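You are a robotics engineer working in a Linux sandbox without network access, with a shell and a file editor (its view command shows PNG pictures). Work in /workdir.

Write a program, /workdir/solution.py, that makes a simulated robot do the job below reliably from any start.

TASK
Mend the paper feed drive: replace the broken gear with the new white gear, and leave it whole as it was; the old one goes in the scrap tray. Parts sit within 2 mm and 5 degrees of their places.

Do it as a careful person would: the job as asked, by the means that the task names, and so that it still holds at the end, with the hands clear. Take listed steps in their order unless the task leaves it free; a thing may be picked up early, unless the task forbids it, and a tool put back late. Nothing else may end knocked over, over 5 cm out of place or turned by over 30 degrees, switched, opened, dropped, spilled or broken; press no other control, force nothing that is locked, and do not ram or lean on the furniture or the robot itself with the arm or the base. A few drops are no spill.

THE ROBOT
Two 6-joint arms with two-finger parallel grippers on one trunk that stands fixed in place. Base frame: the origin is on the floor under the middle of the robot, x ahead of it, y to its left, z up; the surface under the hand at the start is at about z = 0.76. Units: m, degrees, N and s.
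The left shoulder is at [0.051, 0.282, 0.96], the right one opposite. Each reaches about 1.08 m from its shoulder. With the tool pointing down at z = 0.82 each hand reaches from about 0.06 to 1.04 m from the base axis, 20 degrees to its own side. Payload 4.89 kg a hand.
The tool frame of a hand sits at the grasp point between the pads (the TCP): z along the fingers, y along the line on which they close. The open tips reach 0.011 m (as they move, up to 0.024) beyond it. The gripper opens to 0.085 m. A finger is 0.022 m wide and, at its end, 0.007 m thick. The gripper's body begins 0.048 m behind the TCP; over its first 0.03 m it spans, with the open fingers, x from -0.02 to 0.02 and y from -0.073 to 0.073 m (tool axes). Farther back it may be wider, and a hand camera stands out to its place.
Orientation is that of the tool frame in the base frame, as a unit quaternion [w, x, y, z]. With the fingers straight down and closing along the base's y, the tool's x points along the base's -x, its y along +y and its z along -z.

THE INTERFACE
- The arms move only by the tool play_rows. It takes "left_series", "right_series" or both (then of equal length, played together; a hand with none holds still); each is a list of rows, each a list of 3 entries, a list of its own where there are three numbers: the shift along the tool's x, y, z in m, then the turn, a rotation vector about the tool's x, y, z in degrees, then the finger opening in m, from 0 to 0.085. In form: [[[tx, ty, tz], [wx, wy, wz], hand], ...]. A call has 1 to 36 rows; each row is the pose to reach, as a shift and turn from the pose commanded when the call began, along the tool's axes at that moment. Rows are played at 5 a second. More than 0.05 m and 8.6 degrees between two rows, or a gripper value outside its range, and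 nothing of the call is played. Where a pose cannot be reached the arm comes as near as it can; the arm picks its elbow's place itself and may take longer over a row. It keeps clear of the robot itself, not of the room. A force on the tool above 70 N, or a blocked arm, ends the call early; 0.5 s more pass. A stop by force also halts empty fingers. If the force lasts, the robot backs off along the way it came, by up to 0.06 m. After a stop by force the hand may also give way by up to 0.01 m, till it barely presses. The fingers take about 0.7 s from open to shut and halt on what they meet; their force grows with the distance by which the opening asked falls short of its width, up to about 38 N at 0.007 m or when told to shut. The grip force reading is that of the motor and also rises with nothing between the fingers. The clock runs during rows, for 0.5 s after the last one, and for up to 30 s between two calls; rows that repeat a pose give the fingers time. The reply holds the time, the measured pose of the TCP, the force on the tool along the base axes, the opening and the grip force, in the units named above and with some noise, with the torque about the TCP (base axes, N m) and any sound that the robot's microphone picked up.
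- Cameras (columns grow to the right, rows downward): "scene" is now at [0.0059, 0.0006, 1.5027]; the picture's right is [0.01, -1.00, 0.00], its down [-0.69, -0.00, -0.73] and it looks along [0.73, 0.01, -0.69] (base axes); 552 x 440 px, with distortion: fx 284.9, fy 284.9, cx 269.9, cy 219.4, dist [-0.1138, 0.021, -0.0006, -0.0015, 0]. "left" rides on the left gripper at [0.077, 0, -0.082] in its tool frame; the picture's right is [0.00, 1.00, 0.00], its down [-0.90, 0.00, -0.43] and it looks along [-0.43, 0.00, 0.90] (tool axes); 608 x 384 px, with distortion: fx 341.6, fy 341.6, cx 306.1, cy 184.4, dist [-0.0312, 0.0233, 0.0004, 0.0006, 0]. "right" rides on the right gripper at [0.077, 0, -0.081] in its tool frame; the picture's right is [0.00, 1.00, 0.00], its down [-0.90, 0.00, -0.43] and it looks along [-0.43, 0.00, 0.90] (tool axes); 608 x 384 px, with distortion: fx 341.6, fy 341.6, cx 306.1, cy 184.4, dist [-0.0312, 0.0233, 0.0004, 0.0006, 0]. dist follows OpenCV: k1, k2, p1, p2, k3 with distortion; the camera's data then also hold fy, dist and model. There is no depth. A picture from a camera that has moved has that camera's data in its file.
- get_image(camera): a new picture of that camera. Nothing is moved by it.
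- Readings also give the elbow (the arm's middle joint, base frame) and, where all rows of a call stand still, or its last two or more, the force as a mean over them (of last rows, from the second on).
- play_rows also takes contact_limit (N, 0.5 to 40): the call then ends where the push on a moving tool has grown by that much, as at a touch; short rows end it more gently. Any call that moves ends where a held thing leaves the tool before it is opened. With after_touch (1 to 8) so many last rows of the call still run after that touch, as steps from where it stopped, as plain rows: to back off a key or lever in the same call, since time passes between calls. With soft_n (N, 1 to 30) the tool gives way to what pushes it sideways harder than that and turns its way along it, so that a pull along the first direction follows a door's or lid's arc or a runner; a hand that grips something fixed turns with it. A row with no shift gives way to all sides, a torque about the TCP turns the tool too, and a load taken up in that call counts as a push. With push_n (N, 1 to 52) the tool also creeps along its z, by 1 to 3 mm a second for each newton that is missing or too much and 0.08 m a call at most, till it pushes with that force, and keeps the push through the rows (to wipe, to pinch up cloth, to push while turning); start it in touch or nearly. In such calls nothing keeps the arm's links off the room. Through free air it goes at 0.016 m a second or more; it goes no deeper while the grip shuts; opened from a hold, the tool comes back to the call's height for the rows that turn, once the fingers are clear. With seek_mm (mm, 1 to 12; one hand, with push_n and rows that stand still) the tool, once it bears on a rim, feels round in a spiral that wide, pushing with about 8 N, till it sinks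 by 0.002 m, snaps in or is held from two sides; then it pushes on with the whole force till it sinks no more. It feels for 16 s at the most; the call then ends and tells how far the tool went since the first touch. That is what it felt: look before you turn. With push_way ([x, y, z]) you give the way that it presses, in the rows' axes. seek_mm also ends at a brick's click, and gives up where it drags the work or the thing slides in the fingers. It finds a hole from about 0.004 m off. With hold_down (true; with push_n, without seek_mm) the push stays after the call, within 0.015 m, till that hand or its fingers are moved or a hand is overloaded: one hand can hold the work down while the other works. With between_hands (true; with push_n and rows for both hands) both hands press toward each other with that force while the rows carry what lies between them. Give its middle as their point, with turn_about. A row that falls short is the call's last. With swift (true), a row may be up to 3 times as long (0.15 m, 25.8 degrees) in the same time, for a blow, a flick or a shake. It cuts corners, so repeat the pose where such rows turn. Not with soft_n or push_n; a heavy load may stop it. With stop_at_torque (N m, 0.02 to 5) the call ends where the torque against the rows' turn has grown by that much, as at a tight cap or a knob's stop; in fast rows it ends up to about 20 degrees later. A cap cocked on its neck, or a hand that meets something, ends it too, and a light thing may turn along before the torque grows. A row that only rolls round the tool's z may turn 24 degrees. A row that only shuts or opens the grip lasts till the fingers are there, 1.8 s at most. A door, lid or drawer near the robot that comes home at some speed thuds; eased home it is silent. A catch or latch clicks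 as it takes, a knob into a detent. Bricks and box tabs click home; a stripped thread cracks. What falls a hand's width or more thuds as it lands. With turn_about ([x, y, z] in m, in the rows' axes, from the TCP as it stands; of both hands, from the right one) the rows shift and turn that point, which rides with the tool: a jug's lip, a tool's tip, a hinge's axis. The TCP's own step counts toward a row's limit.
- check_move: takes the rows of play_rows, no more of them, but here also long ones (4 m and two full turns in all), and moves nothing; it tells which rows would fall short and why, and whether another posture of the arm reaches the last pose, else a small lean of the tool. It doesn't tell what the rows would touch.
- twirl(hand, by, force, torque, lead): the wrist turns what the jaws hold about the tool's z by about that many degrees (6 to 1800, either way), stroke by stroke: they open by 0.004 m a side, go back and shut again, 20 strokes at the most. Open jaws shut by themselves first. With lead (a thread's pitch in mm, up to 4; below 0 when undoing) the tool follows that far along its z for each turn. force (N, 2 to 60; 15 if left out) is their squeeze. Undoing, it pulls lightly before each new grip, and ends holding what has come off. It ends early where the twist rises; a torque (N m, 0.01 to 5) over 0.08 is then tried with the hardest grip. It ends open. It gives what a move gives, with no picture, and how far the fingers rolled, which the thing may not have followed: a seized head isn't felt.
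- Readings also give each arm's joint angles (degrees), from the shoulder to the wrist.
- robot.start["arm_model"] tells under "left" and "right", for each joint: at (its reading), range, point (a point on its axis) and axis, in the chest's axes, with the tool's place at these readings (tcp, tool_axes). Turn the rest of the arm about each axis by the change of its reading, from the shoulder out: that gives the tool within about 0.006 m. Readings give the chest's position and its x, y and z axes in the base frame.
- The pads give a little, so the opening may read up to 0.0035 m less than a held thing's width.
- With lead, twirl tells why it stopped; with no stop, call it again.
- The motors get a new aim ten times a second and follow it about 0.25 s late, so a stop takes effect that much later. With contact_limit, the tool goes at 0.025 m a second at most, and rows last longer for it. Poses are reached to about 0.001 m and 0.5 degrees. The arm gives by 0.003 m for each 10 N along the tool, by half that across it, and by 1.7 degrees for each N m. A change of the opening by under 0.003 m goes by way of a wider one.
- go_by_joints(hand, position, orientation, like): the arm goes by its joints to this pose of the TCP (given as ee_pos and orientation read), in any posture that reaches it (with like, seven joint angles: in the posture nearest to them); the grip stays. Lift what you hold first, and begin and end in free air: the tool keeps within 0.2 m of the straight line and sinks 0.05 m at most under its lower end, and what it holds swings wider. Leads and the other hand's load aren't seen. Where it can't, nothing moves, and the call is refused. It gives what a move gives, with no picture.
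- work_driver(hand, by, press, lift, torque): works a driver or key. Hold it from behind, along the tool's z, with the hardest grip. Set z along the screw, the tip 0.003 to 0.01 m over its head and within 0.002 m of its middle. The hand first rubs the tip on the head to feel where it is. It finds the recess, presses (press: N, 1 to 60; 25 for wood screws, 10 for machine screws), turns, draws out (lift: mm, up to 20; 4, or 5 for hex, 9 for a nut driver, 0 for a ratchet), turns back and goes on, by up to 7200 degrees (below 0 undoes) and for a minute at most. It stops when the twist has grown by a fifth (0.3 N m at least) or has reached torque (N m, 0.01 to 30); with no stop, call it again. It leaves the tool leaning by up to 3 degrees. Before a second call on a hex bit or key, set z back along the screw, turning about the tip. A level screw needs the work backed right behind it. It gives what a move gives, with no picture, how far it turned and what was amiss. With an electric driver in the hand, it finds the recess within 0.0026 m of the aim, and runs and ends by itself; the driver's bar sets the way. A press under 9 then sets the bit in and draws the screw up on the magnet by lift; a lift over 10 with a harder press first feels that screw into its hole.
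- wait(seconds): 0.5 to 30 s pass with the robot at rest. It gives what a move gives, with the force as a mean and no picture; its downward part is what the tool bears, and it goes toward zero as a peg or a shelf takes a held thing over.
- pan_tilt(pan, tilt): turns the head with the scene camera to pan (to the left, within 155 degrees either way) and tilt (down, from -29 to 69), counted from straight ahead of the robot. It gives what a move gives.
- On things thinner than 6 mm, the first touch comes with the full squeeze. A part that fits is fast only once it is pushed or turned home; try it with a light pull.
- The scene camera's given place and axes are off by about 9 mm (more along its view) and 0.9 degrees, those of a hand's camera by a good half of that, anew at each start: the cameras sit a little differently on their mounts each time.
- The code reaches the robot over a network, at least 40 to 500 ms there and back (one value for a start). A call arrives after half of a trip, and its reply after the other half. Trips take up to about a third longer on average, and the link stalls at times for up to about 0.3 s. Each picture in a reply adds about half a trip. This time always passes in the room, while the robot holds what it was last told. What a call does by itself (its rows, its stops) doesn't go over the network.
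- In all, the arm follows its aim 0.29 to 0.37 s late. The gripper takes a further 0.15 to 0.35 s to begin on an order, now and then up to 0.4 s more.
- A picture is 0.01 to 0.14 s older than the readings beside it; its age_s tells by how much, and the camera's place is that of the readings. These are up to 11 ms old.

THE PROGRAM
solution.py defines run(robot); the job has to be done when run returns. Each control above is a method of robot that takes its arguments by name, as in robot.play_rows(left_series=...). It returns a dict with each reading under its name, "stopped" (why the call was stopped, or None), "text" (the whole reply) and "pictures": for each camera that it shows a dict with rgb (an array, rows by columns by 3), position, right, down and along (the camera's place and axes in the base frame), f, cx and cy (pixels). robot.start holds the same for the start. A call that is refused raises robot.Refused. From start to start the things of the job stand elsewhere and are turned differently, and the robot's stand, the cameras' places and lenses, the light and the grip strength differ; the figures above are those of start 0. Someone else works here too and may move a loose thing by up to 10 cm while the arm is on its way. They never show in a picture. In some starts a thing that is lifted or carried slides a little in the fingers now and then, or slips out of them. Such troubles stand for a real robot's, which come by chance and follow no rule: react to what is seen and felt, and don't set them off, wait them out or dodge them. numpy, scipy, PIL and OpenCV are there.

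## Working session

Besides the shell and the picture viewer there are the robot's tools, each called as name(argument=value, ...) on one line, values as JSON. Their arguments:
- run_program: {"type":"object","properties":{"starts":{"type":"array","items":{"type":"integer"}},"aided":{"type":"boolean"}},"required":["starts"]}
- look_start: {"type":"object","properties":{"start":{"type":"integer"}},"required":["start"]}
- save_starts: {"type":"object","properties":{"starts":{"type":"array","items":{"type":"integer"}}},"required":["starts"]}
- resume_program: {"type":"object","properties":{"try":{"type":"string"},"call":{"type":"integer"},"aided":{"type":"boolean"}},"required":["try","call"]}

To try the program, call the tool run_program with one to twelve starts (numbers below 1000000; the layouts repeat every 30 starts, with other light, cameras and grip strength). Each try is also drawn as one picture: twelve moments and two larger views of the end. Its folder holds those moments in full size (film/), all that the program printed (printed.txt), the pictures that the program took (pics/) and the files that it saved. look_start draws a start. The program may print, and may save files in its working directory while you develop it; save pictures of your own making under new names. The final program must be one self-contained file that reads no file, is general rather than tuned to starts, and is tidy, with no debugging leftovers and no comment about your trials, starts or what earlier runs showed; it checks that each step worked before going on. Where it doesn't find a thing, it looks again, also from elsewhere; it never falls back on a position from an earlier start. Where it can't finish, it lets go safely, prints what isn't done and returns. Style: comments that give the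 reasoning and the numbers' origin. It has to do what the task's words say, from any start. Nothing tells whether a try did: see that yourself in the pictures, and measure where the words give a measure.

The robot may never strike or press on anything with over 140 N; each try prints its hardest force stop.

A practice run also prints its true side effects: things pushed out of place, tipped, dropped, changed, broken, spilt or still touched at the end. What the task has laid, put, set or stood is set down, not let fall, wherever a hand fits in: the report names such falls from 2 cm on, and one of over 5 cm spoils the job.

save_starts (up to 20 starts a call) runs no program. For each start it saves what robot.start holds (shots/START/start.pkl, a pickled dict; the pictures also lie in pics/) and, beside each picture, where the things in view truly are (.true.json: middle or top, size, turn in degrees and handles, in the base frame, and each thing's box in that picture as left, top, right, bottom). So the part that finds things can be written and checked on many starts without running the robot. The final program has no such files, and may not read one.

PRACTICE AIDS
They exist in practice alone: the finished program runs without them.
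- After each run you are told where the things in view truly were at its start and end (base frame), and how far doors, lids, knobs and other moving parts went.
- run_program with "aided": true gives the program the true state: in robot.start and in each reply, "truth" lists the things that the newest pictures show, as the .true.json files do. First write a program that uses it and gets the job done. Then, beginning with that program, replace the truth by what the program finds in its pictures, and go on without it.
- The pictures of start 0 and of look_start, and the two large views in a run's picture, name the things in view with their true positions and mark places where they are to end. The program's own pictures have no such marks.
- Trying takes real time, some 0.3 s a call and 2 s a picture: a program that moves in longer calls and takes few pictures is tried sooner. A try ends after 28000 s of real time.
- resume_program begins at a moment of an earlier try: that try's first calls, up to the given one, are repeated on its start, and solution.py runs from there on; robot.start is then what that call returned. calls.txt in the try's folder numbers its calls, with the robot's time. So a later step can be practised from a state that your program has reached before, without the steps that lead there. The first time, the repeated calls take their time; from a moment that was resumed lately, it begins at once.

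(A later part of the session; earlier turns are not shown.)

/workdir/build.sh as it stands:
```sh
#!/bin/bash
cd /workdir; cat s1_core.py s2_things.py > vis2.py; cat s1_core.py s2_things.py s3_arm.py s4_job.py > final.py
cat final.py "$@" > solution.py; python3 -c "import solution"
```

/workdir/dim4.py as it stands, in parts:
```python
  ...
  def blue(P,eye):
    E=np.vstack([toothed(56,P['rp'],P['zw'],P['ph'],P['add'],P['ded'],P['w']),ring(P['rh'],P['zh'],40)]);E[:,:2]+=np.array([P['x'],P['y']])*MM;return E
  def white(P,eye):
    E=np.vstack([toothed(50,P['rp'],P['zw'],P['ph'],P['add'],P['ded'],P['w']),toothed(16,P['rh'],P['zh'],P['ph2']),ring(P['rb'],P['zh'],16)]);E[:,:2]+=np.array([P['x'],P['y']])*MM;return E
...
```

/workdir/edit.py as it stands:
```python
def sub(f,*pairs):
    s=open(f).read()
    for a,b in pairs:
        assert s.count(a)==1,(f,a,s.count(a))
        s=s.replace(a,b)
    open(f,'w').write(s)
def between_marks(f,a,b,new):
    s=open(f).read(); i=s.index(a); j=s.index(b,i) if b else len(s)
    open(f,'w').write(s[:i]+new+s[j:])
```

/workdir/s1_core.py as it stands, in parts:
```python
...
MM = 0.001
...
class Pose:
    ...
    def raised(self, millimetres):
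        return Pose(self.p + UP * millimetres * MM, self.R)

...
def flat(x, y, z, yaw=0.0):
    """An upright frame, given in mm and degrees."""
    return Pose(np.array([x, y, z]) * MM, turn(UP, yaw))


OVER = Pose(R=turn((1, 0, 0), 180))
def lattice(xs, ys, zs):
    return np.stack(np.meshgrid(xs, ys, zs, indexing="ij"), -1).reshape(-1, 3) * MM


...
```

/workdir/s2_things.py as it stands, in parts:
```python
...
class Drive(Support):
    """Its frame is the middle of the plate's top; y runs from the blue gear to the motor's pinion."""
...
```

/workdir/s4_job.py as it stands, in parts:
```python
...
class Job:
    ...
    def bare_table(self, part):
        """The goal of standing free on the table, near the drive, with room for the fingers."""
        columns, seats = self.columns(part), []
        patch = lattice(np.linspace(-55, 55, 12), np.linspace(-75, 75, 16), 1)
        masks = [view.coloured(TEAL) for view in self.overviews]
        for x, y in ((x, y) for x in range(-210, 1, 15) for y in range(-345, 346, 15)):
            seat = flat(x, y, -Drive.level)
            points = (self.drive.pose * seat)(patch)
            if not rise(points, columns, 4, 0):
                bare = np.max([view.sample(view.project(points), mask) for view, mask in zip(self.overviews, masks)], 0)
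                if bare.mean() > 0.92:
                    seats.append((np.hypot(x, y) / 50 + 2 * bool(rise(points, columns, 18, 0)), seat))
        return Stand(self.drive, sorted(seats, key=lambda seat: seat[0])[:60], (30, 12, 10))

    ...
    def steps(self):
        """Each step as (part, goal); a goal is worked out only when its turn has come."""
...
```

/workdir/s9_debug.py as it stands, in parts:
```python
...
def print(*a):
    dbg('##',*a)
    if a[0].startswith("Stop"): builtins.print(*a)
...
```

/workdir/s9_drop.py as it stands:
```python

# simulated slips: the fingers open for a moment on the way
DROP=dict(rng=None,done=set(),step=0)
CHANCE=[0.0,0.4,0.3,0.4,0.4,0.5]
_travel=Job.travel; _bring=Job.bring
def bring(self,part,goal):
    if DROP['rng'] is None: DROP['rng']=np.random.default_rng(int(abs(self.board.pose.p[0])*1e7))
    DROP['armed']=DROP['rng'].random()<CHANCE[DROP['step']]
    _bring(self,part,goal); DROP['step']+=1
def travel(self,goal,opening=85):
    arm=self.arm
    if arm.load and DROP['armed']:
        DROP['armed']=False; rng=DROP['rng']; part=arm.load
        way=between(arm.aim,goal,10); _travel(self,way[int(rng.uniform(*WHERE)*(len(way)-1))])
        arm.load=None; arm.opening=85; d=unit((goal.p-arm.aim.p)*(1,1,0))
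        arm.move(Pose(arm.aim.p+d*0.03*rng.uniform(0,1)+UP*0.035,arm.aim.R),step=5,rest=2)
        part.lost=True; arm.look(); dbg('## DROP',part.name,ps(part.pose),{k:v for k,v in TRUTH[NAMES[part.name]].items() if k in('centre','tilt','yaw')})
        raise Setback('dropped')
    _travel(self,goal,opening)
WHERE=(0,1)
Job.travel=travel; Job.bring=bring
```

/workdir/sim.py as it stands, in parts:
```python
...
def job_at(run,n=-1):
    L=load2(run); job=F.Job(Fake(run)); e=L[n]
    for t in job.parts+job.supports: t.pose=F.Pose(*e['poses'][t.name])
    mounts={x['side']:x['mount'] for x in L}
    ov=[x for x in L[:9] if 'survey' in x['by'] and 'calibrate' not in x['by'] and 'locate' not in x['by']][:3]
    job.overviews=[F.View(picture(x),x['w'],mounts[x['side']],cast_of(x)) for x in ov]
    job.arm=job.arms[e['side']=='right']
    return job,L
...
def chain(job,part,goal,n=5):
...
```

View /workdir/runs/024_start67/film.png

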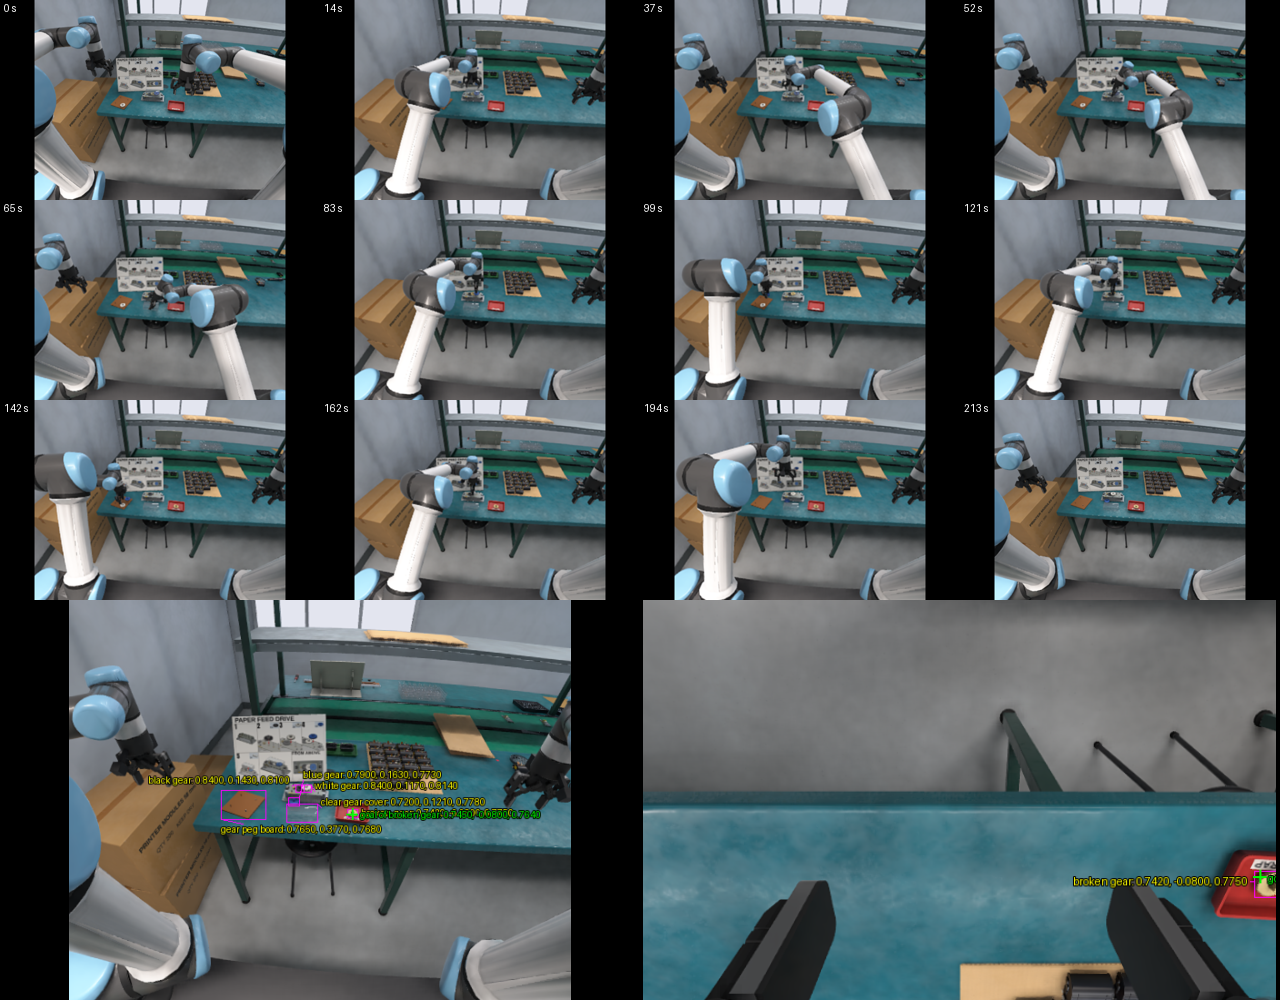

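```bash
cd /workdir && cat > p7.py <<'E'
from edit import *
sub('s4_job.py',
("""        patch = lattice(np.linspace(-55, 55, 12), np.linspace(-75, 75, 16), 1)
""","""        half_x, half_y = part.outline.max(0)[:2] / MM + (28, 15)
        patch = lattice(np.linspace(-half_x, half_x, 12), np.linspace(-half_y, half_y, 16), 1)
"""),
("for x, y in ((x, y) for x in range(-210, 1, 15) for y in range(-345, 346, 15)):","for x, y in product(range(-210, 1, 15), range(-450, 451, 15)):"))
E
python3 p7.py && ./build.sh s9_debug.py s9_drop.py && python3 sim.py && cat > z8.py <<'E'
from sim import *
import sys
runs=sorted(glob.glob('runs/022_start3[5678]')+glob.glob('runs/022_start4[01256]')+glob.glob('runs/023_*')+glob.glob('runs/024_start6[35]'))
for run in runs[int(sys.argv[1])::2]:
    job,L=job_at(run,11)
    tab=job.bare_table(job.cover); job.cover.pose=job.drive.pose*tab.seats[0][1]
    job.broken.pose=job.tray.pose; job.white.pose=job.drive.pose*F.Drive.MIDDLE
    goal=list(job.steps())[4][1]
    job.blue.pose=job.drive.pose*F.flat(-52,30,-42+27)*F.OVER
    ok,out=chain(job,job.blue,goal); print(run[5:],'blue',ok,*out,flush=True)
    job.blue.pose=job.drive.pose*F.Drive.LAST; goal=list(job.steps())[5][1]
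    job.cover.pose=job.cover.pose*F.OVER.raised(36)
    ok,out=chain(job,job.cover,goal); print(run[5:],'cover',ok,*out,flush=True)
E
(python3 z8.py 0 > z8a.txt & python3 z8.py 1 > z8b.txt; wait); cat z8a.txt z8b.txt | sed 's/roll-\?0 //g'
```

```text
61 [-5.67  0.04 -0.  ] True ['[left h-84 lean28 roll25 rho-180 w10/23 rest 180 3.4s]', '[left h-60 lean45 roll0 rho-135 w39/52 rest 65 1.3s]', '[left h-90 lean0 roll0 rho0 w39/52 rest 0 0.5s]']
66 [-0. -0. -0.] True ['[left h-45 lean2 roll2 rho-180 w10/17 rest 180 6.0s]', '[left h45 lean45 roll-0 rho-135 w44/57 rest 65 2.0s]', '[left h-90 lean0 roll0 rho0 w44/57 rest 0 0.7s]']
67 [-12.27  -0.     0.  ] True ['[left h0 lean10 roll-0 rho-170 w44/57 rest 180 3.2s]', '[left h-90 lean40 roll-0 rho-140 w44/57 rest 70 1.8s]', '[left h-90 lean0 roll0 rho0 w44/57 rest 0 0.6s]']
022_start35 blue True [right h0 lean45 rho-135 w44/57 rest 65 1.7s] [right h90 lean0 rho0 w44/57 rest 0 0.6s]
022_start35 cover True [right h90 lean20 rho-160 w54/67 rest 90 0.5s] [right h-90 lean-65 rho25 w54/67 rest 0 0.4s]
022_start37 blue True [right h-0 lean45 rho-135 w44/57 rest 65 1.9s] [right h90 lean15 rho15 w44/57 rest 0 1.3s]
022_start37 cover True [right h90 lean20 rho-160 w54/67 rest 90 0.7s] [right h90 lean20 rho-70 w54/67 rest 0 0.9s] [right h90 lean20 rho20 w54/67 rest 0 0.5s]
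022_start40 blue True [right h0 lean45 rho-135 w44/57 rest 65 1.9s] [right h90 lean0 rho0 w44/57 rest 0 0.7s]
022_start40 cover True [right h90 lean30 rho-150 w54/67 rest 90 0.6s] [right h-90 lean-65 rho25 w54/67 rest 0 0.5s]
022_start42 blue False [none 13.2s]
022_start42 cover True [right h90 lean20 rho-160 w54/67 rest 90 0.6s] [right h-90 lean-70 rho20 w54/67 rest 0 0.6s]
022_start46 blue True [right h0 lean45 rho-135 w44/57 rest 65 1.8s] [right h90 lean0 rho0 w44/57 rest 0 0.7s]
022_start46 cover True [right h90 lean20 rho-160 w54/67 rest 90 0.6s] [right h90 lean35 rho-55 w54/67 rest 0 0.7s] [right h90 lean-0 rho0 w54/67 rest 0 0.5s]
023_start1 blue True [right h-0 lean45 rho-135 w44/57 rest 65 1.9s] [right h90 lean0 rho0 w44/57 rest 0 0.6s]
023_start1 cover True [right h-90 lean20 rho-160 w54/67 rest 90 0.6s] [left h90 lean-60 rho30 w54/67 rest 0 0.5s]
023_start39 blue False [none 13.6s]
023_start39 cover True [right h90 lean20 rho-160 w54/67 rest 90 0.6s] [right h90 lean20 rho-70 w54/67 rest 0 0.7s] [right h90 lean-0 rho0 w54/67 rest 0 0.5s]
023_start44 blue True [right h-0 lean45 rho-135 w44/57 rest 65 1.7s] [right h90 lean0 rho0 w44/57 rest 0 0.6s]
023_start44 cover True [right h90 lean25 rho-155 w54/67 rest 90 0.6s] [right h90 lean35 rho-55 w54/67 rest 0 0.7s] [right h90 lean-0 rho0 w54/67 rest 0 0.5s]
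024_start65 blue True [right h0 lean45 rho-135 w44/57 rest 65 1.9s] [right h90 lean0 rho0 w44/57 rest 0 0.7s]
024_start65 cover True [right h90 lean20 rho-160 w54/67 rest 90 0.5s] [right h-90 lean-65 rho25 w54/67 rest 0 0.5s]
022_start36 blue True [right h0 lean45 rho-135 w44/57 rest 65 1.7s] [right h90 lean0 rho0 w44/57 rest 0 0.6s]
022_start36 cover True [right h90 lean20 rho-160 w54/67 rest 90 0.6s] [right h90 lean20 rho-70 w54/67 rest 0 0.7s] [right h90 lean5 rho5 w54/67 rest 0 0.5s]
022_start38 blue True [right h-0 lean45 rho-135 w44/57 rest 65 1.9s] [right h90 lean0 rho0 w44/57 rest 0 0.7s]
022_start38 cover True [right h-90 lean20 rho-160 w54/67 rest 90 0.7s] [left h90 lean-60 rho30 w54/67 rest 0 0.5s]
022_start41 blue True [right h-0 lean45 rho-135 w44/57 rest 65 1.8s] [right h90 lean0 rho0 w44/57 rest 0 0.7s]
022_start41 cover True [right h90 lean20 rho-160 w54/67 rest 90 0.6s] [right h90 lean20 rho-70 w54/67 rest 0 0.7s] [right h90 lean0 rho0 w54/67 rest 0 0.5s]
022_start45 blue True [right h0 lean45 rho-135 w44/57 rest 65 1.8s] [right h90 lean0 rho0 w44/57 rest 0 0.7s]
022_start45 cover True [right h90 lean35 rho-145 w54/67 rest 90 0.6s] [right h-90 lean-60 rho30 w54/67 rest 0 0.5s]
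023_start0 blue True [right h-0 lean45 rho-135 w44/57 rest 65 1.8s] [right h90 lean0 rho0 w44/57 rest 0 0.7s]
023_start0 cover True [right h90 lean20 rho-160 w54/67 rest 90 0.6s] [right h90 lean20 rho-70 w54/67 rest 0 0.6s] [right h90 lean-0 rho0 w54/67 rest 0 0.5s]
023_start2 blue True [right h0 lean45 rho-135 w44/57 rest 65 1.8s] [right h90 lean0 rho0 w44/57 rest 0 0.7s]
023_start2 cover True [right h90 lean20 rho-160 w54/67 rest 90 0.5s] [right h90 lean20 rho-70 w54/67 rest 0 0.7s] [right h90 lean-0 rho0 w54/67 rest 0 0.5s]
023_start43 blue True [right h0 lean45 rho-135 w44/57 rest 65 1.8s] [right h90 lean15 rho15 w44/57 rest 0 1.4s]
023_start43 cover True [right h90 lean20 rho-160 w54/67 rest 90 0.7s] [right h90 lean20 rho-70 w54/67 rest 0 0.8s] [right h90 lean25 rho25 w54/67 rest 0 0.6s]
024_start63 blue True [right h-0 lean-0 rho-180 w44/57 rest 180 2.9s] [right h90 lean45 rho-135 w44/57 rest 65 2.0s] [right h90 lean0 rho0 w44/57 rest 0 0.7s]
024_start63 cover True [right h90 lean20 rho-160 w54/67 rest 90 0.7s] [right h90 lean20 rho-70 w54/67 rest 0 0.8s] [right h90 lean5 rho5 w54/67 rest 0 0.6s]
```

run_program(starts=[68,69,70,71,72,73,74,75,76,77], aided=true)

```text
start 68: the program ran to its end; ended at 432 s after 211 calls; force stops 0; side effects: none; picture: runs/025_start68/film.png
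truly, at the start (base frame, m): black gear middle [0.74, 0.143, 0.81], turned -90.0 degrees; white gear middle [0.645, 0.377, 0.777], turned -123.0 degrees; blue gear middle [0.74, 0.088, 0.816], turned -90.0 degrees; clear gear cover middle [0.74, 0.12, 0.82], turned -90.0 degrees; broken gear middle [0.74, 0.116, 0.814], turned -90.0 degrees; scrap tray top [0.725, -0.111, 0.764], turned -105.0 degrees; gear peg board middle [0.698, 0.388, 0.768], turned -123.0 degrees; scrap tray middle [0.725, -0.111, 0.772], turned -105.0 degrees; leaflet middle [0.926, 0.323, 0.893], turned -86.0 degrees
truly, at the end (base frame, m): black gear middle [0.74, 0.143, 0.81], turned -91.0 degrees; white gear middle [0.621, 0.22, 0.771], turned 27.0 degrees; blue gear middle [0.709, 0.337, 0.779], turned -96.0 degrees; clear gear cover middle [0.619, 0.12, 0.778], turned -90.0 degrees; broken gear middle [0.725, -0.111, 0.775], turned -91.0 degrees; scrap tray top [0.725, -0.111, 0.764], turned -105.0 degrees; gear peg board middle [0.698, 0.389, 0.768], turned -124.0 degrees
Stopping, because the white gear would not go to its place. Not done: fit the white gear, refit the blue gear, refit the cover.

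start 69: the program ran to its end; ended at 310 s after 147 calls; force stops 0; side effects: none; picture: runs/025_start69/film.png
truly, at the start (base frame, m): black gear middle [0.84, 0.043, 0.81], turned -90.0 degrees; white gear middle [0.75, 0.242, 0.777], turned -104.0 degrees; blue gear middle [0.84, -0.012, 0.816], turned -90.0 degrees; clear gear cover middle [0.84, 0.02, 0.82], turned -90.0 degrees; broken gear middle [0.84, 0.016, 0.814], turned -90.0 degrees; scrap tray top [0.728, 0.047, 0.767], turned 120.0 degrees; scrap tray middle [0.728, 0.047, 0.775], turned 120.0 degrees; gear peg board middle [0.797, 0.27, 0.768], turned -104.0 degrees
truly, at the end (base frame, m): black gear middle [0.84, 0.043, 0.81], turned -90.0 degrees; white gear middle [0.84, 0.016, 0.814], turned 149.0 degrees; blue gear middle [0.84, -0.013, 0.816], turned -90.0 degrees; clear gear cover middle [0.84, 0.02, 0.82], turned -90.0 degrees; broken gear middle [0.72, 0.046, 0.778], turned -87.0 degrees; scrap tray top [0.728, 0.047, 0.767], turned 120.0 degrees

start 70: the program ran to its end; ended at 524 s after 247 calls; force stops 0; side effects: none; picture: runs/025_start70/film.png
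truly, at the start (base frame, m): black gear middle [0.74, 0.043, 0.81], turned -90.0 degrees; white gear middle [0.656, 0.214, 0.777], turned -98.0 degrees; blue gear middle [0.74, -0.012, 0.816], turned -90.0 degrees; clear gear cover middle [0.74, 0.02, 0.82], turned -90.0 degrees; broken gear middle [0.74, 0.016, 0.814], turned -90.0 degrees; scrap tray top [0.643, -0.192, 0.764], turned -61.0 degrees; scrap tray middle [0.643, -0.192, 0.772], turned -61.0 degrees; gear peg board middle [0.699, 0.246, 0.768], turned -98.0 degrees; printer module middle [0.858, -0.319, 0.779], turned 88.0 degrees; small module board middle [0.877, -0.319, 0.786], turned 88.0 degrees; leaflet middle [0.93, 0.205, 0.893], turned -86.0 degrees; printer module middle [0.859, -0.399, 0.779], turned 88.0 degrees
truly, at the end (base frame, m): black gear middle [0.74, 0.043, 0.81], turned -90.0 degrees; white gear middle [0.74, 0.017, 0.814], turned -104.0 degrees; blue gear middle [0.726, -0.282, 0.774], turned -31.0 degrees; clear gear cover middle [0.62, 0.021, 0.778], turned -90.0 degrees; broken gear middle [0.642, -0.19, 0.775], turned -91.0 degrees; scrap tray top [0.643, -0.192, 0.764], turned -61.0 degrees
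Stopping, because the blue gear would not go to its place. Not done: refit the blue gear, refit the cover.

start 71: the program ran to its end; ended at 275 s after 151 calls; force stops 0; side effects: none; picture: runs/025_start71/film.png
truly, at the start (base frame, m): black gear middle [0.79, 0.093, 0.81], turned -90.0 degrees; white gear middle [0.708, 0.236, 0.777], turned -79.0 degrees; blue gear middle [0.79, 0.038, 0.816], turned -90.0 degrees; clear gear cover middle [0.79, 0.07, 0.82], turned -90.0 degrees; broken gear middle [0.79, 0.066, 0.814], turned -90.0 degrees; scrap tray top [0.759, -0.228, 0.764], turned -107.0 degrees; gear peg board middle [0.737, 0.281, 0.768], turned -79.0 degrees; scrap tray middle [0.759, -0.228, 0.772], turned -107.0 degrees
truly, at the end (base frame, m): black gear middle [0.79, 0.093, 0.81], turned -90.0 degrees; white gear middle [0.707, 0.237, 0.777], turned -79.0 degrees; blue gear middle [0.667, -0.05, 0.774], turned 111.0 degrees; clear gear cover middle [0.67, 0.071, 0.778], turned -90.0 degrees; broken gear middle [0.79, 0.066, 0.814], turned -90.0 degrees; scrap tray top [0.759, -0.228, 0.764], turned -107.0 degrees
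Stopping, because the blue gear would not go to its place. Not done: take the blue gear off, scrap the broken gear, fit the white gear, refit the blue gear, refit the cover.

start 72: the program ran to its end; ended at 215 s after 106 calls; force stops 0; side effects: none; picture: runs/025_start72/film.png
truly, at the start (base frame, m): black gear middle [0.84, -0.057, 0.81], turned -90.0 degrees; white gear middle [0.748, 0.127, 0.777], turned -103.0 degrees; blue gear middle [0.84, -0.112, 0.816], turned -90.0 degrees; clear gear cover middle [0.84, -0.08, 0.82], turned -90.0 degrees; broken gear middle [0.84, -0.084, 0.814], turned -90.0 degrees; scrap tray top [0.746, -0.056, 0.767], turned -50.0 degrees; gear peg board middle [0.794, 0.156, 0.768], turned -103.0 degrees; scrap tray middle [0.746, -0.056, 0.776], turned -50.0 degrees; printer module middle [0.958, -0.419, 0.779], turned 88.0 degrees; small module board middle [0.977, -0.419, 0.786], turned 88.0 degrees; printer module middle [0.959, -0.499, 0.779], turned 88.0 degrees; small module board middle [0.978, -0.5, 0.786], turned 88.0 degrees
truly, at the end (base frame, m): black gear middle [0.84, -0.057, 0.81], turned -90.0 degrees; white gear middle [0.84, -0.083, 0.814], turned -105.0 degrees; blue gear middle [0.84, -0.112, 0.816], turned -90.0 degrees; clear gear cover middle [0.84, -0.08, 0.82], turned -90.0 degrees; broken gear middle [0.745, -0.053, 0.779], turned -95.0 degrees; scrap tray top [0.746, -0.056, 0.767], turned -50.0 degrees

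start 73: the program ran to its end; ended at 243 s after 128 calls; force stops 0; side effects: none; picture: runs/025_start73/film.png
truly, at the start (base frame, m): black gear middle [0.84, 0.143, 0.81], turned -90.0 degrees; white gear middle [0.714, 0.325, 0.777], turned -115.0 degrees; blue gear middle [0.84, 0.088, 0.816], turned -90.0 degrees; clear gear cover middle [0.84, 0.12, 0.82], turned -90.0 degrees; broken gear middle [0.84, 0.116, 0.814], turned -90.0 degrees; scrap tray top [0.736, -0.062, 0.764], turned -68.0 degrees; gear peg board middle [0.765, 0.344, 0.768], turned -115.0 degrees; scrap tray middle [0.736, -0.062, 0.772], turned -68.0 degrees
truly, at the end (base frame, m): black gear middle [0.84, 0.143, 0.81], turned -90.0 degrees; white gear middle [0.714, 0.325, 0.777], turned -115.0 degrees; blue gear middle [0.707, 0.201, 0.775], turned 105.0 degrees; clear gear cover middle [0.72, 0.119, 0.778], turned -90.0 degrees; broken gear middle [0.84, 0.116, 0.814], turned -90.0 degrees; scrap tray top [0.736, -0.062, 0.764], turned -68.0 degrees; gear peg board middle [0.765, 0.344, 0.768], turned -115.0 degrees
Stopping, because the blue gear would not go to its place. Not done: take the blue gear off, scrap the broken gear, fit the white gear, refit the blue gear, refit the cover.

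start 74: the program ran to its end; ended at 254 s after 121 calls; force stops 0; side effects: none; picture: runs/025_start74/film.png
truly, at the start (base frame, m): black gear middle [0.89, -0.057, 0.81], turned -90.0 degrees; white gear middle [0.749, 0.11, 0.777], turned -117.0 degrees; blue gear middle [0.89, -0.112, 0.816], turned -90.0 degrees; clear gear cover middle [0.89, -0.08, 0.82], turned -90.0 degrees; broken gear middle [0.89, -0.084, 0.814], turned -90.0 degrees; scrap tray top [0.814, -0.284, 0.764], turned -59.0 degrees; scrap tray middle [0.814, -0.284, 0.772], turned -59.0 degrees
truly, at the end (base frame, m): black gear middle [0.89, -0.057, 0.81], turned -90.0 degrees; white gear middle [0.89, -0.084, 0.814], turned -121.0 degrees; blue gear middle [0.89, -0.112, 0.816], turned -88.0 degrees; clear gear cover middle [0.89, -0.08, 0.82], turned -90.0 degrees; broken gear middle [0.772, -0.274, 0.779], turned -105.0 degrees; scrap tray top [0.814, -0.284, 0.764], turned -59.0 degrees

start 75: the program ran to its end; ended at 433 s after 212 calls; force stops 0; side effects: none; picture: runs/025_start75/film.png
truly, at the start (base frame, m): black gear middle [0.74, -0.007, 0.81], turned -90.0 degrees; white gear middle [0.624, 0.2, 0.777], turned -107.0 degrees; blue gear middle [0.74, -0.062, 0.816], turned -90.0 degrees; clear gear cover middle [0.74, -0.03, 0.82], turned -90.0 degrees; broken gear middle [0.74, -0.034, 0.814], turned -90.0 degrees; scrap tray top [0.648, -0.181, 0.764], turned -65.0 degrees; gear peg board middle [0.672, 0.225, 0.768], turned -107.0 degrees; scrap tray middle [0.648, -0.181, 0.772], turned -65.0 degrees; leaflet middle [0.933, 0.12, 0.893], turned -93.0 degrees
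truly, at the end (base frame, m): black gear middle [0.74, -0.008, 0.81], turned -91.0 degrees; white gear middle [0.74, -0.034, 0.814], turned -101.0 degrees; blue gear middle [0.74, -0.062, 0.816], turned -121.0 degrees; clear gear cover middle [0.74, -0.03, 0.82], turned -90.0 degrees; broken gear middle [0.648, -0.18, 0.775], turned -95.0 degrees; scrap tray top [0.648, -0.181, 0.764], turned -65.0 degrees

start 76: the program ran to its end; ended at 253 s after 137 calls; force stops 0; side effects: none; picture: runs/025_start76/film.png
truly, at the start (base frame, m): black gear middle [0.79, 0.043, 0.81], turned -90.0 degrees; white gear middle [0.738, 0.181, 0.777], turned -69.0 degrees; blue gear middle [0.79, -0.012, 0.816], turned -90.0 degrees; clear gear cover middle [0.79, 0.02, 0.82], turned -90.0 degrees; broken gear middle [0.79, 0.016, 0.814], turned -90.0 degrees; scrap tray top [0.699, -0.235, 0.764], turned -90.0 degrees; scrap tray middle [0.699, -0.235, 0.772], turned -90.0 degrees; printer module middle [0.908, -0.319, 0.779], turned 88.0 degrees; small module board middle [0.927, -0.319, 0.786], turned 88.0 degrees; printer module middle [0.909, -0.399, 0.779], turned 88.0 degrees; small module board middle [0.928, -0.4, 0.786], turned 88.0 degrees; printer module middle [0.976, -0.32, 0.779], turned 89.0 degrees; small module board middle [0.995, -0.321, 0.786], turned 89.0 degrees; printer module middle [0.975, -0.4, 0.779], turned 90.0 degrees; small module board middle [0.995, -0.4, 0.786], turned 90.0 degrees
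truly, at the end (base frame, m): black gear middle [0.79, 0.043, 0.81], turned -91.0 degrees; white gear middle [0.738, 0.181, 0.777], turned -69.0 degrees; blue gear middle [0.661, -0.071, 0.774], turned 75.0 degrees; clear gear cover middle [0.67, 0.021, 0.778], turned -90.0 degrees; broken gear middle [0.79, 0.016, 0.814], turned -90.0 degrees; scrap tray top [0.699, -0.235, 0.764], turned -90.0 degrees
Stopping, because the blue gear would not go to its place. Not done: take the blue gear off, scrap the broken gear, fit the white gear, refit the blue gear, refit the cover.

start 77: the program ran to its end; ended at 788 s after 273 calls; force stops 0; side effects: none; picture: runs/025_start77/film.png
truly, at the start (base frame, m): black gear middle [0.84, -0.007, 0.81], turned -90.0 degrees; white gear middle [0.759, 0.108, 0.777], turned -83.0 degrees; blue gear middle [0.84, -0.062, 0.816], turned -90.0 degrees; clear gear cover middle [0.84, -0.03, 0.82], turned -90.0 degrees; broken gear middle [0.84, -0.034, 0.814], turned -90.0 degrees; scrap tray top [0.785, -0.301, 0.764], turned -119.0 degrees; gear peg board middle [0.792, 0.151, 0.768], turned -83.0 degrees
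truly, at the end (base frame, m): black gear middle [0.84, -0.007, 0.81], turned -90.0 degrees; white gear middle [0.84, -0.034, 0.814], turned -99.0 degrees; blue gear middle [0.84, -0.063, 0.816], turned -87.0 degrees; broken gear middle [0.785, -0.3, 0.775], turned -89.0 degrees; scrap tray top [0.785, -0.301, 0.764], turned -119.0 degrees
Stopping, because the cover is not to be seen. Not done: refit the cover.
```

```bash
cd /workdir; for s in 68 71 73; do echo "== $s"; grep -E "^(##|PLAN|  pic [0-9]+ (identify|standing|placed|held))" runs/025_start$s/debug.txt | grep -v "## Done" | awk '/DROP/{p=17} p>0{print; p--}' | cut -c1-190; done
```

```text
== 68
## DROP blue gear [715.6 278.0 818.0] yaw -2.3 tilt 0.5 {'centre': [0.715, 0.279, 0.773], 'yaw': -92.0, 'tilt': 0}
## Going on from a fresh look: dropped.
  pic 20 identify blue gear [715.0 279.0 759.9] yaw 0.0 tilt 0.1 share 0.94 step [ -1.0   0.6 -58.1  -0.4   0.3   2.3] err [-0.0 -0.0  0.4] true tilt 0 yaw -2.0 0.8s
PLAN blue gear left h-90 Goal lean0 roll0 rho0 [-0.0  0.0 23.2] w44/57 0.2s
  pic 21 standing blue gear [715.2 278.9 759.9] yaw 0.0 tilt 0.1 share 0.96 step [ 0.2 -0.0 -0.0  0.0 -0.0  0.0] err [ 0.2 -0.0  0.4] true tilt 0 yaw -2.0 0.2s
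  pic 22 held blue gear [707.8 335.0 813.9] yaw -2.8 tilt 1.9 share 0.93 step [ 0.6  0.1  1.3  0.2 -2.2  0.0] err [ 0.3 -0.0  1.4] true tilt 2 yaw -5.0 0.4s
  pic 23 placed blue gear [709.1 336.3 766.5] yaw -3.2 tilt 0.1 share 0.93 step [ 0.5  0.0  0.5 -0.0  0.1 -0.0] err [0.1 0.3 1.0] true tilt 0 yaw -5.0 0.2s
PLAN broken gear left h-90 Goal lean0 roll0 rho0 [-0.0  0.0 23.9] w39/52 0.1s
  pic 24 standing broken gear [740.3 116.0 803.0] yaw -0.1 tilt 0.0 share 0.78 step [-0.2  0.6  0.0  0.0  0.0  0.0] err [ 0.3  0.0 -0.0] true tilt 0 yaw 0.0 0.2s
  pic 25 held broken gear [ 724.1 -112.5  806.8] yaw -0.3 tilt 0.6 share 0.96 step [ 0.0  0.6  1.4  0.6 -0.4  0.0] err [0.0 0.4 1.8] true tilt 0 yaw 0.0 0.3s
  pic 26 placed broken gear [ 725.5 -110.9  764.1] yaw -0.8 tilt 0.3 share 0.91 step [ 0.3  0.0 -0.5 -0.1  0.3 -0.0] err [0.5 0.1 0.1] true tilt 0 yaw -1.0 0.2s
PLAN white gear left h-93 Goal lean0 roll0 rho0 [-0.0  0.0 23.9] w39/52 0.1s
  pic 27 standing white gear [644.9 377.7 766.0] yaw -33.0 tilt 0.0 share 0.99 step [ 0.2 -0.2  0.0  0.0  0.0 -0.0] err [-0.1 -0.3  0.0] true tilt 0 yaw -33.0 0.2s
## DROP white gear [727.5 151.2 842.0] yaw -31.0 tilt 0.5 {'centre': [0.682, 0.171, 0.772], 'yaw': -9.0, 'tilt': 143}
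## Going on from a fresh look: dropped.
  pic 32 identify white gear [681.0 177.4 780.6] yaw 0.9 tilt 144.0 share 0.85 step [-53.8  -1.2 -61.0 141.6  37.8  20.1] err [ 0.1  0.0 -0.3] true tilt 143 yaw 81.0 0.8s
PLAN white gear none 0.1s
PLAN white gear left h-37 Stand lean25 roll-27 rho-180 [ -0.0  -0.0 -19.2] w10/23 2.8s
  pic 33 standing white gear [681.5 177.4 781.7] yaw 0.8 tilt 143.3 share 0.97 step [ 0.6  0.6 -0.8 -0.7 -0.1  0.0] err [ 0.5 -0.1  0.8] true tilt 143 yaw 81.0 0.2s
  pic 34 held white gear [618.3   0.2 827.7] yaw -60.0 tilt 177.6 share 0.00 step [-1.4 -0.7 -1.2  2.0  0.4 -0.0] err [-0.3  1.3  1.7] true tilt 178 yaw 17.0 0.4s
  pic 35 placed white gear [620.1  -1.0 782.7] yaw -60.0 tilt 179.7 share 1.00 step [-0.2 -1.3  0.3 -0.6  0.0 -0.0] err [ 0.1 -0.1  0.7] true tilt 180 yaw 18.0 0.2s
PLAN white gear none 0.1s
PLAN white gear left h-120 Stand lean45 roll0 rho-135 [ -6.6 -11.4  -3.9] w39/52 0.6s
  pic 36 standing white gear [620.1  -1.0 782.7] yaw -60.0 tilt 179.7 share 1.00 step [0.0 0.0 0.0 0.0 0.0 0.0] err [ 0.1 -0.1  0.7] true tilt 180 yaw 18.0 0.0s
## Going on from a fresh look: the fingers did not get round the white gear.
  pic 40 identify white gear [619.8  -1.1 782.4] yaw 0.0 tilt 179.6 share 0.98 step [ -0.1   0.3   0.2   0.7   0.2 -60.0] err [-0.1 -0.0  0.4] true tilt 180 yaw 18.0 0.8s
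PLAN white gear none 0.2s
PLAN white gear left h-120 Stand lean45 roll0 rho-135 [  6.0 -10.4  -2.8] w39/52 0.6s
  pic 41 standing white gear [619.8  -1.1 782.4] yaw 0.0 tilt 179.6 share 1.00 step [0.0 0.0 0.0 0.0 0.0 0.0] err [-0.1 -0.0  0.4] true tilt 180 yaw 18.0 0.0s
## Going on from a fresh look: the fingers did not get round the white gear.
== 71
## DROP blue gear [725.1 222.8 819.5] yaw -12.4 tilt 0.1 {'centre': [0.741, 0.161, 0.774], 'yaw': 108.0, 'tilt': 178}
## Going on from a fresh look: dropped.
  pic 20 identify blue gear [739.9 160.5 787.1] yaw -0.1 tilt 178.4 share 0.83 step [  27.9  -57.6  -32.5 -178.7  -19.4   -2.6] err [-0.7 -0.5 -0.4] true tilt 178 yaw 198.0 0.8s
PLAN blue gear none 0.2s
PLAN blue gear right h-0 Stand lean47 roll0 rho-135 [-12.6  -0.0   3.0] w44/57 1.1s
  pic 21 standing blue gear [739.9 160.5 787.1] yaw -0.1 tilt 178.4 share 1.00 step [0.0 0.0 0.0 0.0 0.0 0.0] err [-0.7 -0.5 -0.4] true tilt 178 yaw 198.0 0.0s
## Going on from a fresh look: the fingers did not get round the blue gear.
  pic 25 identify blue gear [739.7 160.7 787.1] yaw -0.0 tilt 178.6 share 0.83 step [-0.2 -0.2 -0.0 -0.2 -0.2 -0.0] err [-0.9 -0.3 -0.4] true tilt 178 yaw 198.0 0.8s
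PLAN blue gear none 0.2s
PLAN blue gear right h-0 Stand lean46 roll-0 rho-135 [-12.6  -0.0   3.0] w44/57 1.1s
  pic 26 standing blue gear [739.7 160.7 787.1] yaw -0.0 tilt 178.6 share 1.00 step [0.0 0.0 0.0 0.0 0.0 0.0] err [-0.9 -0.3 -0.4] true tilt 178 yaw 198.0 0.0s
## Going on from a fresh look: the fingers did not get round the blue gear.
  pic 30 identify blue gear [740.2 160.5 786.7] yaw 0.1 tilt 178.5 share 0.81 step [ 0.4  0.2  0.4  0.0  0.1 -0.1] err [-0.4 -0.5 -0.8] true tilt 178 yaw 198.0 0.7s
PLAN blue gear none 0.2s
PLAN blue gear right h0 Stand lean42 roll-0 rho-140 [-11.5  -0.0   1.9] w44/57 1.0s
  pic 31 standing blue gear [740.2 160.5 786.7] yaw 0.1 tilt 178.5 share 1.00 step [0.0 0.0 0.0 0.0 0.0 0.0] err [-0.4 -0.5 -0.8] true tilt 178 yaw 198.0 0.0s
  pic 32 held blue gear [637.4 -47.6 823.6] yaw -90.0 tilt 69.6 share 0.53 step [-3.5 -0.8 -0.8 -0.7 -0.8  0.0] err [-0.4  0.7  2.3] true tilt 70 yaw 266.0 0.4s
== 73
## DROP blue gear [801.8 226.4 821.7] yaw 3.9 tilt 0.2 {'centre': [0.802, 0.228, 0.773], 'yaw': -86.0, 'tilt': 0}
## Going on from a fresh look: dropped.
  pic 19 identify blue gear [801.2 228.0 787.9] yaw -0.1 tilt 175.3 share 0.86 step [ -0.5   1.7 -33.7 175.6  -6.2   2.5] err [-0.3 -1.0  1.5] true tilt 0 yaw 4.0 0.8s
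PLAN blue gear none 0.2s
PLAN blue gear left h-75 Stand lean45 roll1 rho-140 [ -3.0 -11.1   1.9] w44/57 1.1s
  pic 20 standing blue gear [801.2 228.0 787.9] yaw -0.1 tilt 175.3 share 1.00 step [0.0 0.0 0.0 0.0 0.0 0.0] err [-0.3 -1.0  1.5] true tilt 0 yaw 4.0 0.0s
  pic 21 held blue gear [706.4 201.5 824.4] yaw 4.9 tilt 70.4 share 0.22 step [-1.7 -6.5 -9.1 -0.3  0.0 -0.0] err [ 0.4 -7.8 -0.1] true tilt 114 yaw 205.0 0.4s
## Going on from a fresh look: the blue gear did not go home.
  pic 22 held blue gear [704.1 203.4 822.6] yaw 6.3 tilt 69.6 share 0.17 step [-1.2 -4.4 -8.0  0.2 -1.4  0.0] err [-0.2 -6.0 -1.7] true tilt 114 yaw 205.0 0.4s
## Going on from a fresh look: the blue gear did not go home.
  pic 23 held blue gear [705.3 200.3 825.0] yaw 6.4 tilt 71.1 share 0.23 step [-1.3 -7.1 -9.0 -1.8 -1.3 -0.0] err [-0.0 -8.0 -0.7] true tilt 114 yaw 206.0 0.4s
## Going on from a fresh look: the blue gear did not go home.
  pic 24 held blue gear [706.2 207.6 812.4] yaw 4.0 tilt 80.2 share 0.34 step [  2.7   6.1  -7.1 -10.6   1.1  -0.2] err [  0.8   3.9 -14.3] true tilt 115 yaw 205.0 0.4s
## Going on from a fresh look: the blue gear did not go home.
  pic 25 held blue gear [706.8 209.1 811.2] yaw 6.0 tilt 80.7 share 0.24 step [  3.7   8.0  -6.1 -11.5  -0.9  -0.4] err [  0.9   5.4 -16.6] true tilt 115 yaw 205.0 0.4s
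## Going on from a fresh look: the blue gear did not go home.
  pic 26 held blue gear [707.6 207.6 814.3] yaw 6.8 tilt 80.0 share 0.33 step [  2.8   4.4  -7.1 -10.6  -2.0  -0.4] err [  0.5   3.8 -13.4] true tilt 114 yaw 205.0 0.4s
```

```bash
cd /workdir && awk '/pic 36 standing/{p=6} p>0{print; p--}' runs/025_start68/debug.txt | cut -c1-250; echo; awk '/pic 31 standing/{p=22} p>0{print; p--}' runs/025_start71/debug.txt | cut -c1-250; echo;  awk '/pic 21 held/{p=5} p>0{print; p--}' runs/025_start73/debug.txt | cut -c1-250; for s in 70 76 77 75; do echo "== $s"; grep -E "^(##|PLAN|  pic [0-9]+ (identify))" runs/025_start$s/debug.txt | grep -v "## Done" | awk '/DROP/{p=12} p>0{print; p--}' | sed -E 's/step \[[^]]*\]//' | cut -c1-170; done
```

```text
  pic 36 standing white gear [620.1  -1.0 782.7] yaw -60.0 tilt 179.7 share 1.00 step [0.0 0.0 0.0 0.0 0.0 0.0] err [ 0.1 -0.1  0.7] true tilt 180 yaw 18.0 0.0s
    124 l take bring t268 11 [637.5  28.4 804.9] h-120 e [10.8 18.0 18.4] F [-0.8 -0.1  1.9] w52.3 stopped in row 7 (left hand): the force on the tool changed by as much
    125 l spread take t269 3 [637.8  28.7 805.2] h-120 e [0.3 0.3 0.3] F [-1.0  0.3  0.0] w52.3
    126 l take bring t272 7 [652.7  55.4 837.4] h-120 e [-0.5 -0.1  1.6] F [-0.3 -0.3 -0.5] w52.3
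## Going on from a fresh look: the fingers did not get round the white gear.
    127 l travel travel t277 24 [ 542.1   -1.0 1005.2] h-0 e [-0.1  0.0  2.3] F [ 0.2  0.4 -0.2] w85.2

  pic 31 standing blue gear [740.2 160.5 786.7] yaw 0.1 tilt 178.5 share 1.00 step [0.0 0.0 0.0 0.0 0.0 0.0] err [-0.4 -0.5 -0.8] true tilt 178 yaw 198.0 0.0s
    87 r take bring t171 11 [729.4 161.0 785.0] h-0 e [0.6 0.5 0.5] F [-0.7  0.1  0.6] w57.1
    88 r spread take t173 3 [729.4 161.0 785.0] h-0 e [0.6 0.5 0.5] F [ 0.0 -0.9  0.1] w44.1
    89 r take bring t175 6 [717.3 160.6 795.9] h-0 e [ 0.7  0.1 -0.6] F [0.5 0.3 0.2] w44.1
    90 r take bring t176 6 [717.4 160.4 827.4] h-0 e [ 0.8 -0.1 -1.1] F [-0.3 -0.2 -0.2] w44.1
    91 r travel travel t182 25 [638.2 -47.3 831.3] h90 e [-1.5  1.4 -1.0] F [-0.9 -0.3  0.1] w43.8
  pic 32 held blue gear [637.4 -47.6 823.6] yaw -90.0 tilt 69.6 share 0.53 step [-3.5 -0.8 -0.8 -0.7 -0.8  0.0] err [-0.4  0.7  2.3] true tilt 70 yaw 266.0 0.4s
    93 r lower put t185 14 [640.1 -49.8 814.5] h89 e [-0.3  1.1 24.2] F [-0.9  0.4  0.7] w43.8 stopped in row 7 (right hand): the force on the tool changed by as muc
    94 r put bring t186 4 [639.3 -50.6 829.6] h89 e [-0.8 -0.8  0.3] F [-0.4  0.5  0.2] w43.8
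## Going on from a fresh look: the blue gear did not go home.
    95 r travel travel t188 6 [669.8 -66.2 831.3] h90 e [-0.4 -0.3  2.0] F [ 0.0 -0.4  0.2] w43.8
  pic 33 held blue gear [669.1 -67.0 823.6] yaw -88.0 tilt 69.6 share 0.52 step [ 0.2  0.0  0.4 -0.1 -0.0  0.0] err [-0.7  1.3  3.3] true tilt 70 yaw 266.0 0.4s
    97 r lower put t191 13 [671.4 -66.0 816.2] h90 e [ 1.2 -0.3 25.9] F [0.2 0.5 0.4] w43.8 stopped in row 7 (right hand): the force on the tool changed by as muc
    98 r put bring t192 4 [669.3 -65.9 829.2] h90 e [-2.1  0.1 -0.1] F [ 0.9 -0.1  0.4] w43.8
## Going on from a fresh look: the blue gear did not go home.
    99 r travel travel t194 5 [668.4 -66.8 828.2] h90 e [-1.7 -1.1 -1.1] F [-0.4 -0.8  0.0] w43.8
  pic 34 held blue gear [667.5 -67.3 820.3] yaw -89.3 tilt 70.1 share 0.53 step [ 0.1 -0.2 -0.1  0.2 -0.0 -0.0] err [-0.4  1.0  3.0] true tilt 70 yaw 266.0 0.4s
    101 r lower put t197 13 [670.0 -65.5 814.8] h90 e [-0.2  0.2 24.4] F [-0.5 -0.9  1.7] w43.8 stopped in row 6 (right hand): the force on the tool changed by as muc
    102 r put bring t198 4 [669.9 -66.4 829.2] h90 e [-0.1 -0.9 -0.2] F [1.0 0.2 0.0] w43.8
## Going on from a fresh look: the blue gear did not go home.
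    103 r travel travel t200 5 [669.9 -65.6 830.0] h90 e [-0.4  0.1  0.6] F [-0.1 -0.1  0.6] w43.8
  pic 35 held blue gear [669.3 -65.8 822.5] yaw -87.7 tilt 70.0 share 0.54 step [-0.4  0.2 -0.2  0.1 -0.1 -0.0] err [-0.6  1.5  3.1] true tilt 70 yaw 266.0 0.4s

  pic 21 held blue gear [706.4 201.5 824.4] yaw 4.9 tilt 70.4 share 0.22 step [-1.7 -6.5 -9.1 -0.3  0.0 -0.0] err [ 0.4 -7.8 -0.1] true tilt 114 yaw 205.0 0.4s
    63 l lower put t134 13 [706.9 209.8 816.5] h-90 e [ 1.7  0.2 22.9] F [0.2 0.1 0.1] w43.3 stopped in row 7 (left hand): the force on the tool changed by as much
    64 l put bring t136 5 [705.4 209.6 832.2] h-90 e [-1.5 -0.2 -0.4] F [ 0.1  0.2 -0.3] w43.3
## Going on from a fresh look: the blue gear did not go home.
    65 l travel travel t138 5 [704.1 210.0 832.2] h-90 e [-1.1  0.4 -0.4] F [ 0.2 -0.5 -0.1] w43.3
== 70
## DROP blue gear [738.4  17.7 842.1] yaw 1.1 tilt 0.2 {'centre': [0.686, 0.034, 0.775], 'yaw': -138.0, 'tilt': 150}
## Going on from a fresh look: dropped.
  pic 29 identify blue gear [679.1  33.2 787.4] yaw -1.9 tilt 150.4 share 0.80  err [-0.5  1.1  0.7] true tilt 150 yaw -48.0 0.8s
PLAN blue gear none 0.2s
PLAN blue gear right h2 Stand lean19 roll8 rho170 [ 3.1  0.0 -2.0] w44/57 2.8s
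PLAN blue gear none 0.2s
PLAN blue gear right h0 Stand lean40 roll0 rho-140 [  0.0 -11.5   1.9] w44/57 1.2s
## Going on from a fresh look: the blue gear did not go home.
  pic 40 identify blue gear [ 723.3 -289.3  762.2] yaw -4.0 tilt 37.4 share 0.81  err [ 0.4  0.3 -1.1] true tilt 38 yaw 59.0 0.8s
PLAN blue gear right h74 Goal lean-2 roll4 rho35 [-1.7 -6.3 24.9] w44/57 0.2s
## Going on from a fresh look: the blue gear has moved.
  pic 45 identify blue gear [ 723.2 -289.1  762.8] yaw -4.7 tilt 37.4 share 0.80  err [ 0.2  0.5 -0.5] true tilt 38 yaw 59.0 0.8s
== 76
## DROP blue gear [776.6  41.0 838.8] yaw 0.7 tilt 0.2 {'centre': [0.736, 0.026, 0.773], 'yaw': -159.0, 'tilt': 180}
## Going on from a fresh look: dropped.
  pic 20 identify blue gear [736.3  27.0 786.4] yaw -0.1 tilt 179.8 share 0.90  err [ 0.3  1.0 -0.1] true tilt 180 yaw -69.0 0.8s
PLAN blue gear none 0.2s
PLAN blue gear right h-0 Stand lean0 roll-0 rho-180 [-0.0 -0.0 -2.3] w44/57 2.3s
PLAN blue gear none 0.2s
PLAN blue gear right h105 Stand lean45 roll-0 rho-135 [-12.2   3.3   3.0] w44/57 1.2s
## Going on from a fresh look: the blue gear did not go home.
## Going on from a fresh look: the blue gear did not go home.
## Going on from a fresh look: the blue gear did not go home.
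## Going on from a fresh look: the blue gear did not go home.
## Going on from a fresh look: the blue gear did not go home.
== 77
## DROP cover [795.0 -30.7 830.3] yaw 0.8 tilt 0.3 {'centre': [0.706, -0.033, 0.778], 'yaw': -95.0, 'tilt': 180}
## Going on from a fresh look: dropped.
  pic 31 identify cover [706.5 -32.9 760.0] yaw -4.5 tilt 1.4 share 0.70  err [0.1 0.3 0.0] true tilt 180 yaw -5.0 11.9s
PLAN cover none 0.1s
PLAN cover right h86 Stand lean19 roll-1 rho-160 [0.0 5.3 7.4] w54/67 0.1s
PLAN cover none 0.2s
PLAN cover right h91 Stand lean19 roll1 rho-70 [ 0.0 24.0 25.3] w54/67 0.1s
## Going on from a fresh look: the fingers did not get round the cover.
  pic 39 identify cover [771.1 -41.6 793.5] yaw 39.1 tilt 44.2 share 0.23  err [ 76.6  77.8 -13.6] true tilt 90 yaw 180.0 11.9s
  pic 42 identify cover [ 743.2 -112.0  768.5] yaw -40.3 tilt 50.2 share 0.20  err [578.0   9.1 707.0] true tilt 90 yaw 89.0 10.1s
  pic 46 identify cover [850.6 -21.8 793.1] yaw 0.3 tilt 39.1 share 0.39  err [660.3  97.4 734.1] true tilt 90 yaw 89.0 9.1s
  pic 49 identify cover [ 736.0 -107.0  774.6] yaw -37.4 tilt 49.6 share 0.17  err [570.6  14.5 713.2] true tilt 90 yaw 89.0 8.5s
== 75
## DROP blue gear [728.9  -4.7 838.2] yaw -0.4 tilt 0.2 {'centre': [0.729, -0.001, 0.821], 'yaw': -91.0, 'tilt': 2}
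## Going on from a fresh look: dropped.
  pic 20 identify blue gear [728.4  -1.3 806.8] yaw -0.0 tilt 1.8 share 0.92  err [-0.9 -0.1 -0.7] true tilt 2 yaw -1.0 0.8s
PLAN blue gear right h90 Goal lean-1 roll-2 rho0 [-0.0 -0.0 27.0] w44/57 0.2s
PLAN broken gear right h90 Goal lean-0 roll-0 rho0 [-0.0 -0.0 23.9] w39/52 0.1s
PLAN white gear right h89 Goal lean0 roll0 rho0 [ 0.0  0.0 23.9] w39/52 0.1s
## DROP white gear [680.6  89.4 827.6] yaw -105.8 tilt 0.4 {'centre': [0.68, 0.088, 0.771], 'yaw': -101.0, 'tilt': 0}
## Going on from a fresh look: dropped.
  pic 32 identify white gear [679.3  87.7 760.4] yaw -0.0 tilt 0.5 share 0.94  err [-0.7 -0.2  0.4] true tilt 0 yaw -11.0 0.7s
PLAN white gear right h90 Goal lean-0 roll0 rho0 [-0.0 -0.0 23.9] w39/52 0.2s
PLAN blue gear right h89 Goal lean0 roll0 rho0 [-0.0 -0.0 23.2] w44/57 0.2s
## DROP blue gear [722.8  23.7 833.9] yaw -0.6 tilt 0.4 {'centre': [0.669, 0.119, 0.774], 'yaw': -124.0, 'tilt': 38}
## Going on from a fresh look: dropped.
  pic 40 identify blue gear [868.2 -27.7 751.4] yaw -15.7 tilt 65.9 share 0.00  err [ 211.4 -144.8  -17.1] true tilt 38 yaw -34.0 0.8s
  pic 43 identify blue gear [665.5 111.9 763.3] yaw -4.6 tilt 37.8 share 0.89  err [-0.6  0.6 -0.1] true tilt 38 yaw -34.0 0.8s
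PLAN blue gear right h73 Goal lean-3 roll3 rho35 [-1.7 -6.3 24.9] w44/57 0.2s
## Going on from a fresh look: the blue gear has moved.
  pic 48 identify blue gear [665.4 111.7 763.1] yaw -4.8 tilt 37.7 share 0.89  err [-0.6  0.4 -0.3] true tilt 38 yaw -34.0 0.9s
PLAN blue gear right h73 Goal lean-3 roll3 rho35 [-1.7 -6.3 24.9] w44/57 0.2s
## Going on from a fresh look: the blue gear has moved.
  pic 53 identify blue gear [665.4 112.0 762.9] yaw -5.1 tilt 37.7 share 0.89  err [-0.6  0.7 -0.4] true tilt 38 yaw -34.0 0.8s
PLAN blue gear right h73 Goal lean-3 roll3 rho35 [-1.7 -6.3 24.9] w44/57 0.2s
## Going on from a fresh look: the blue gear has moved.
```

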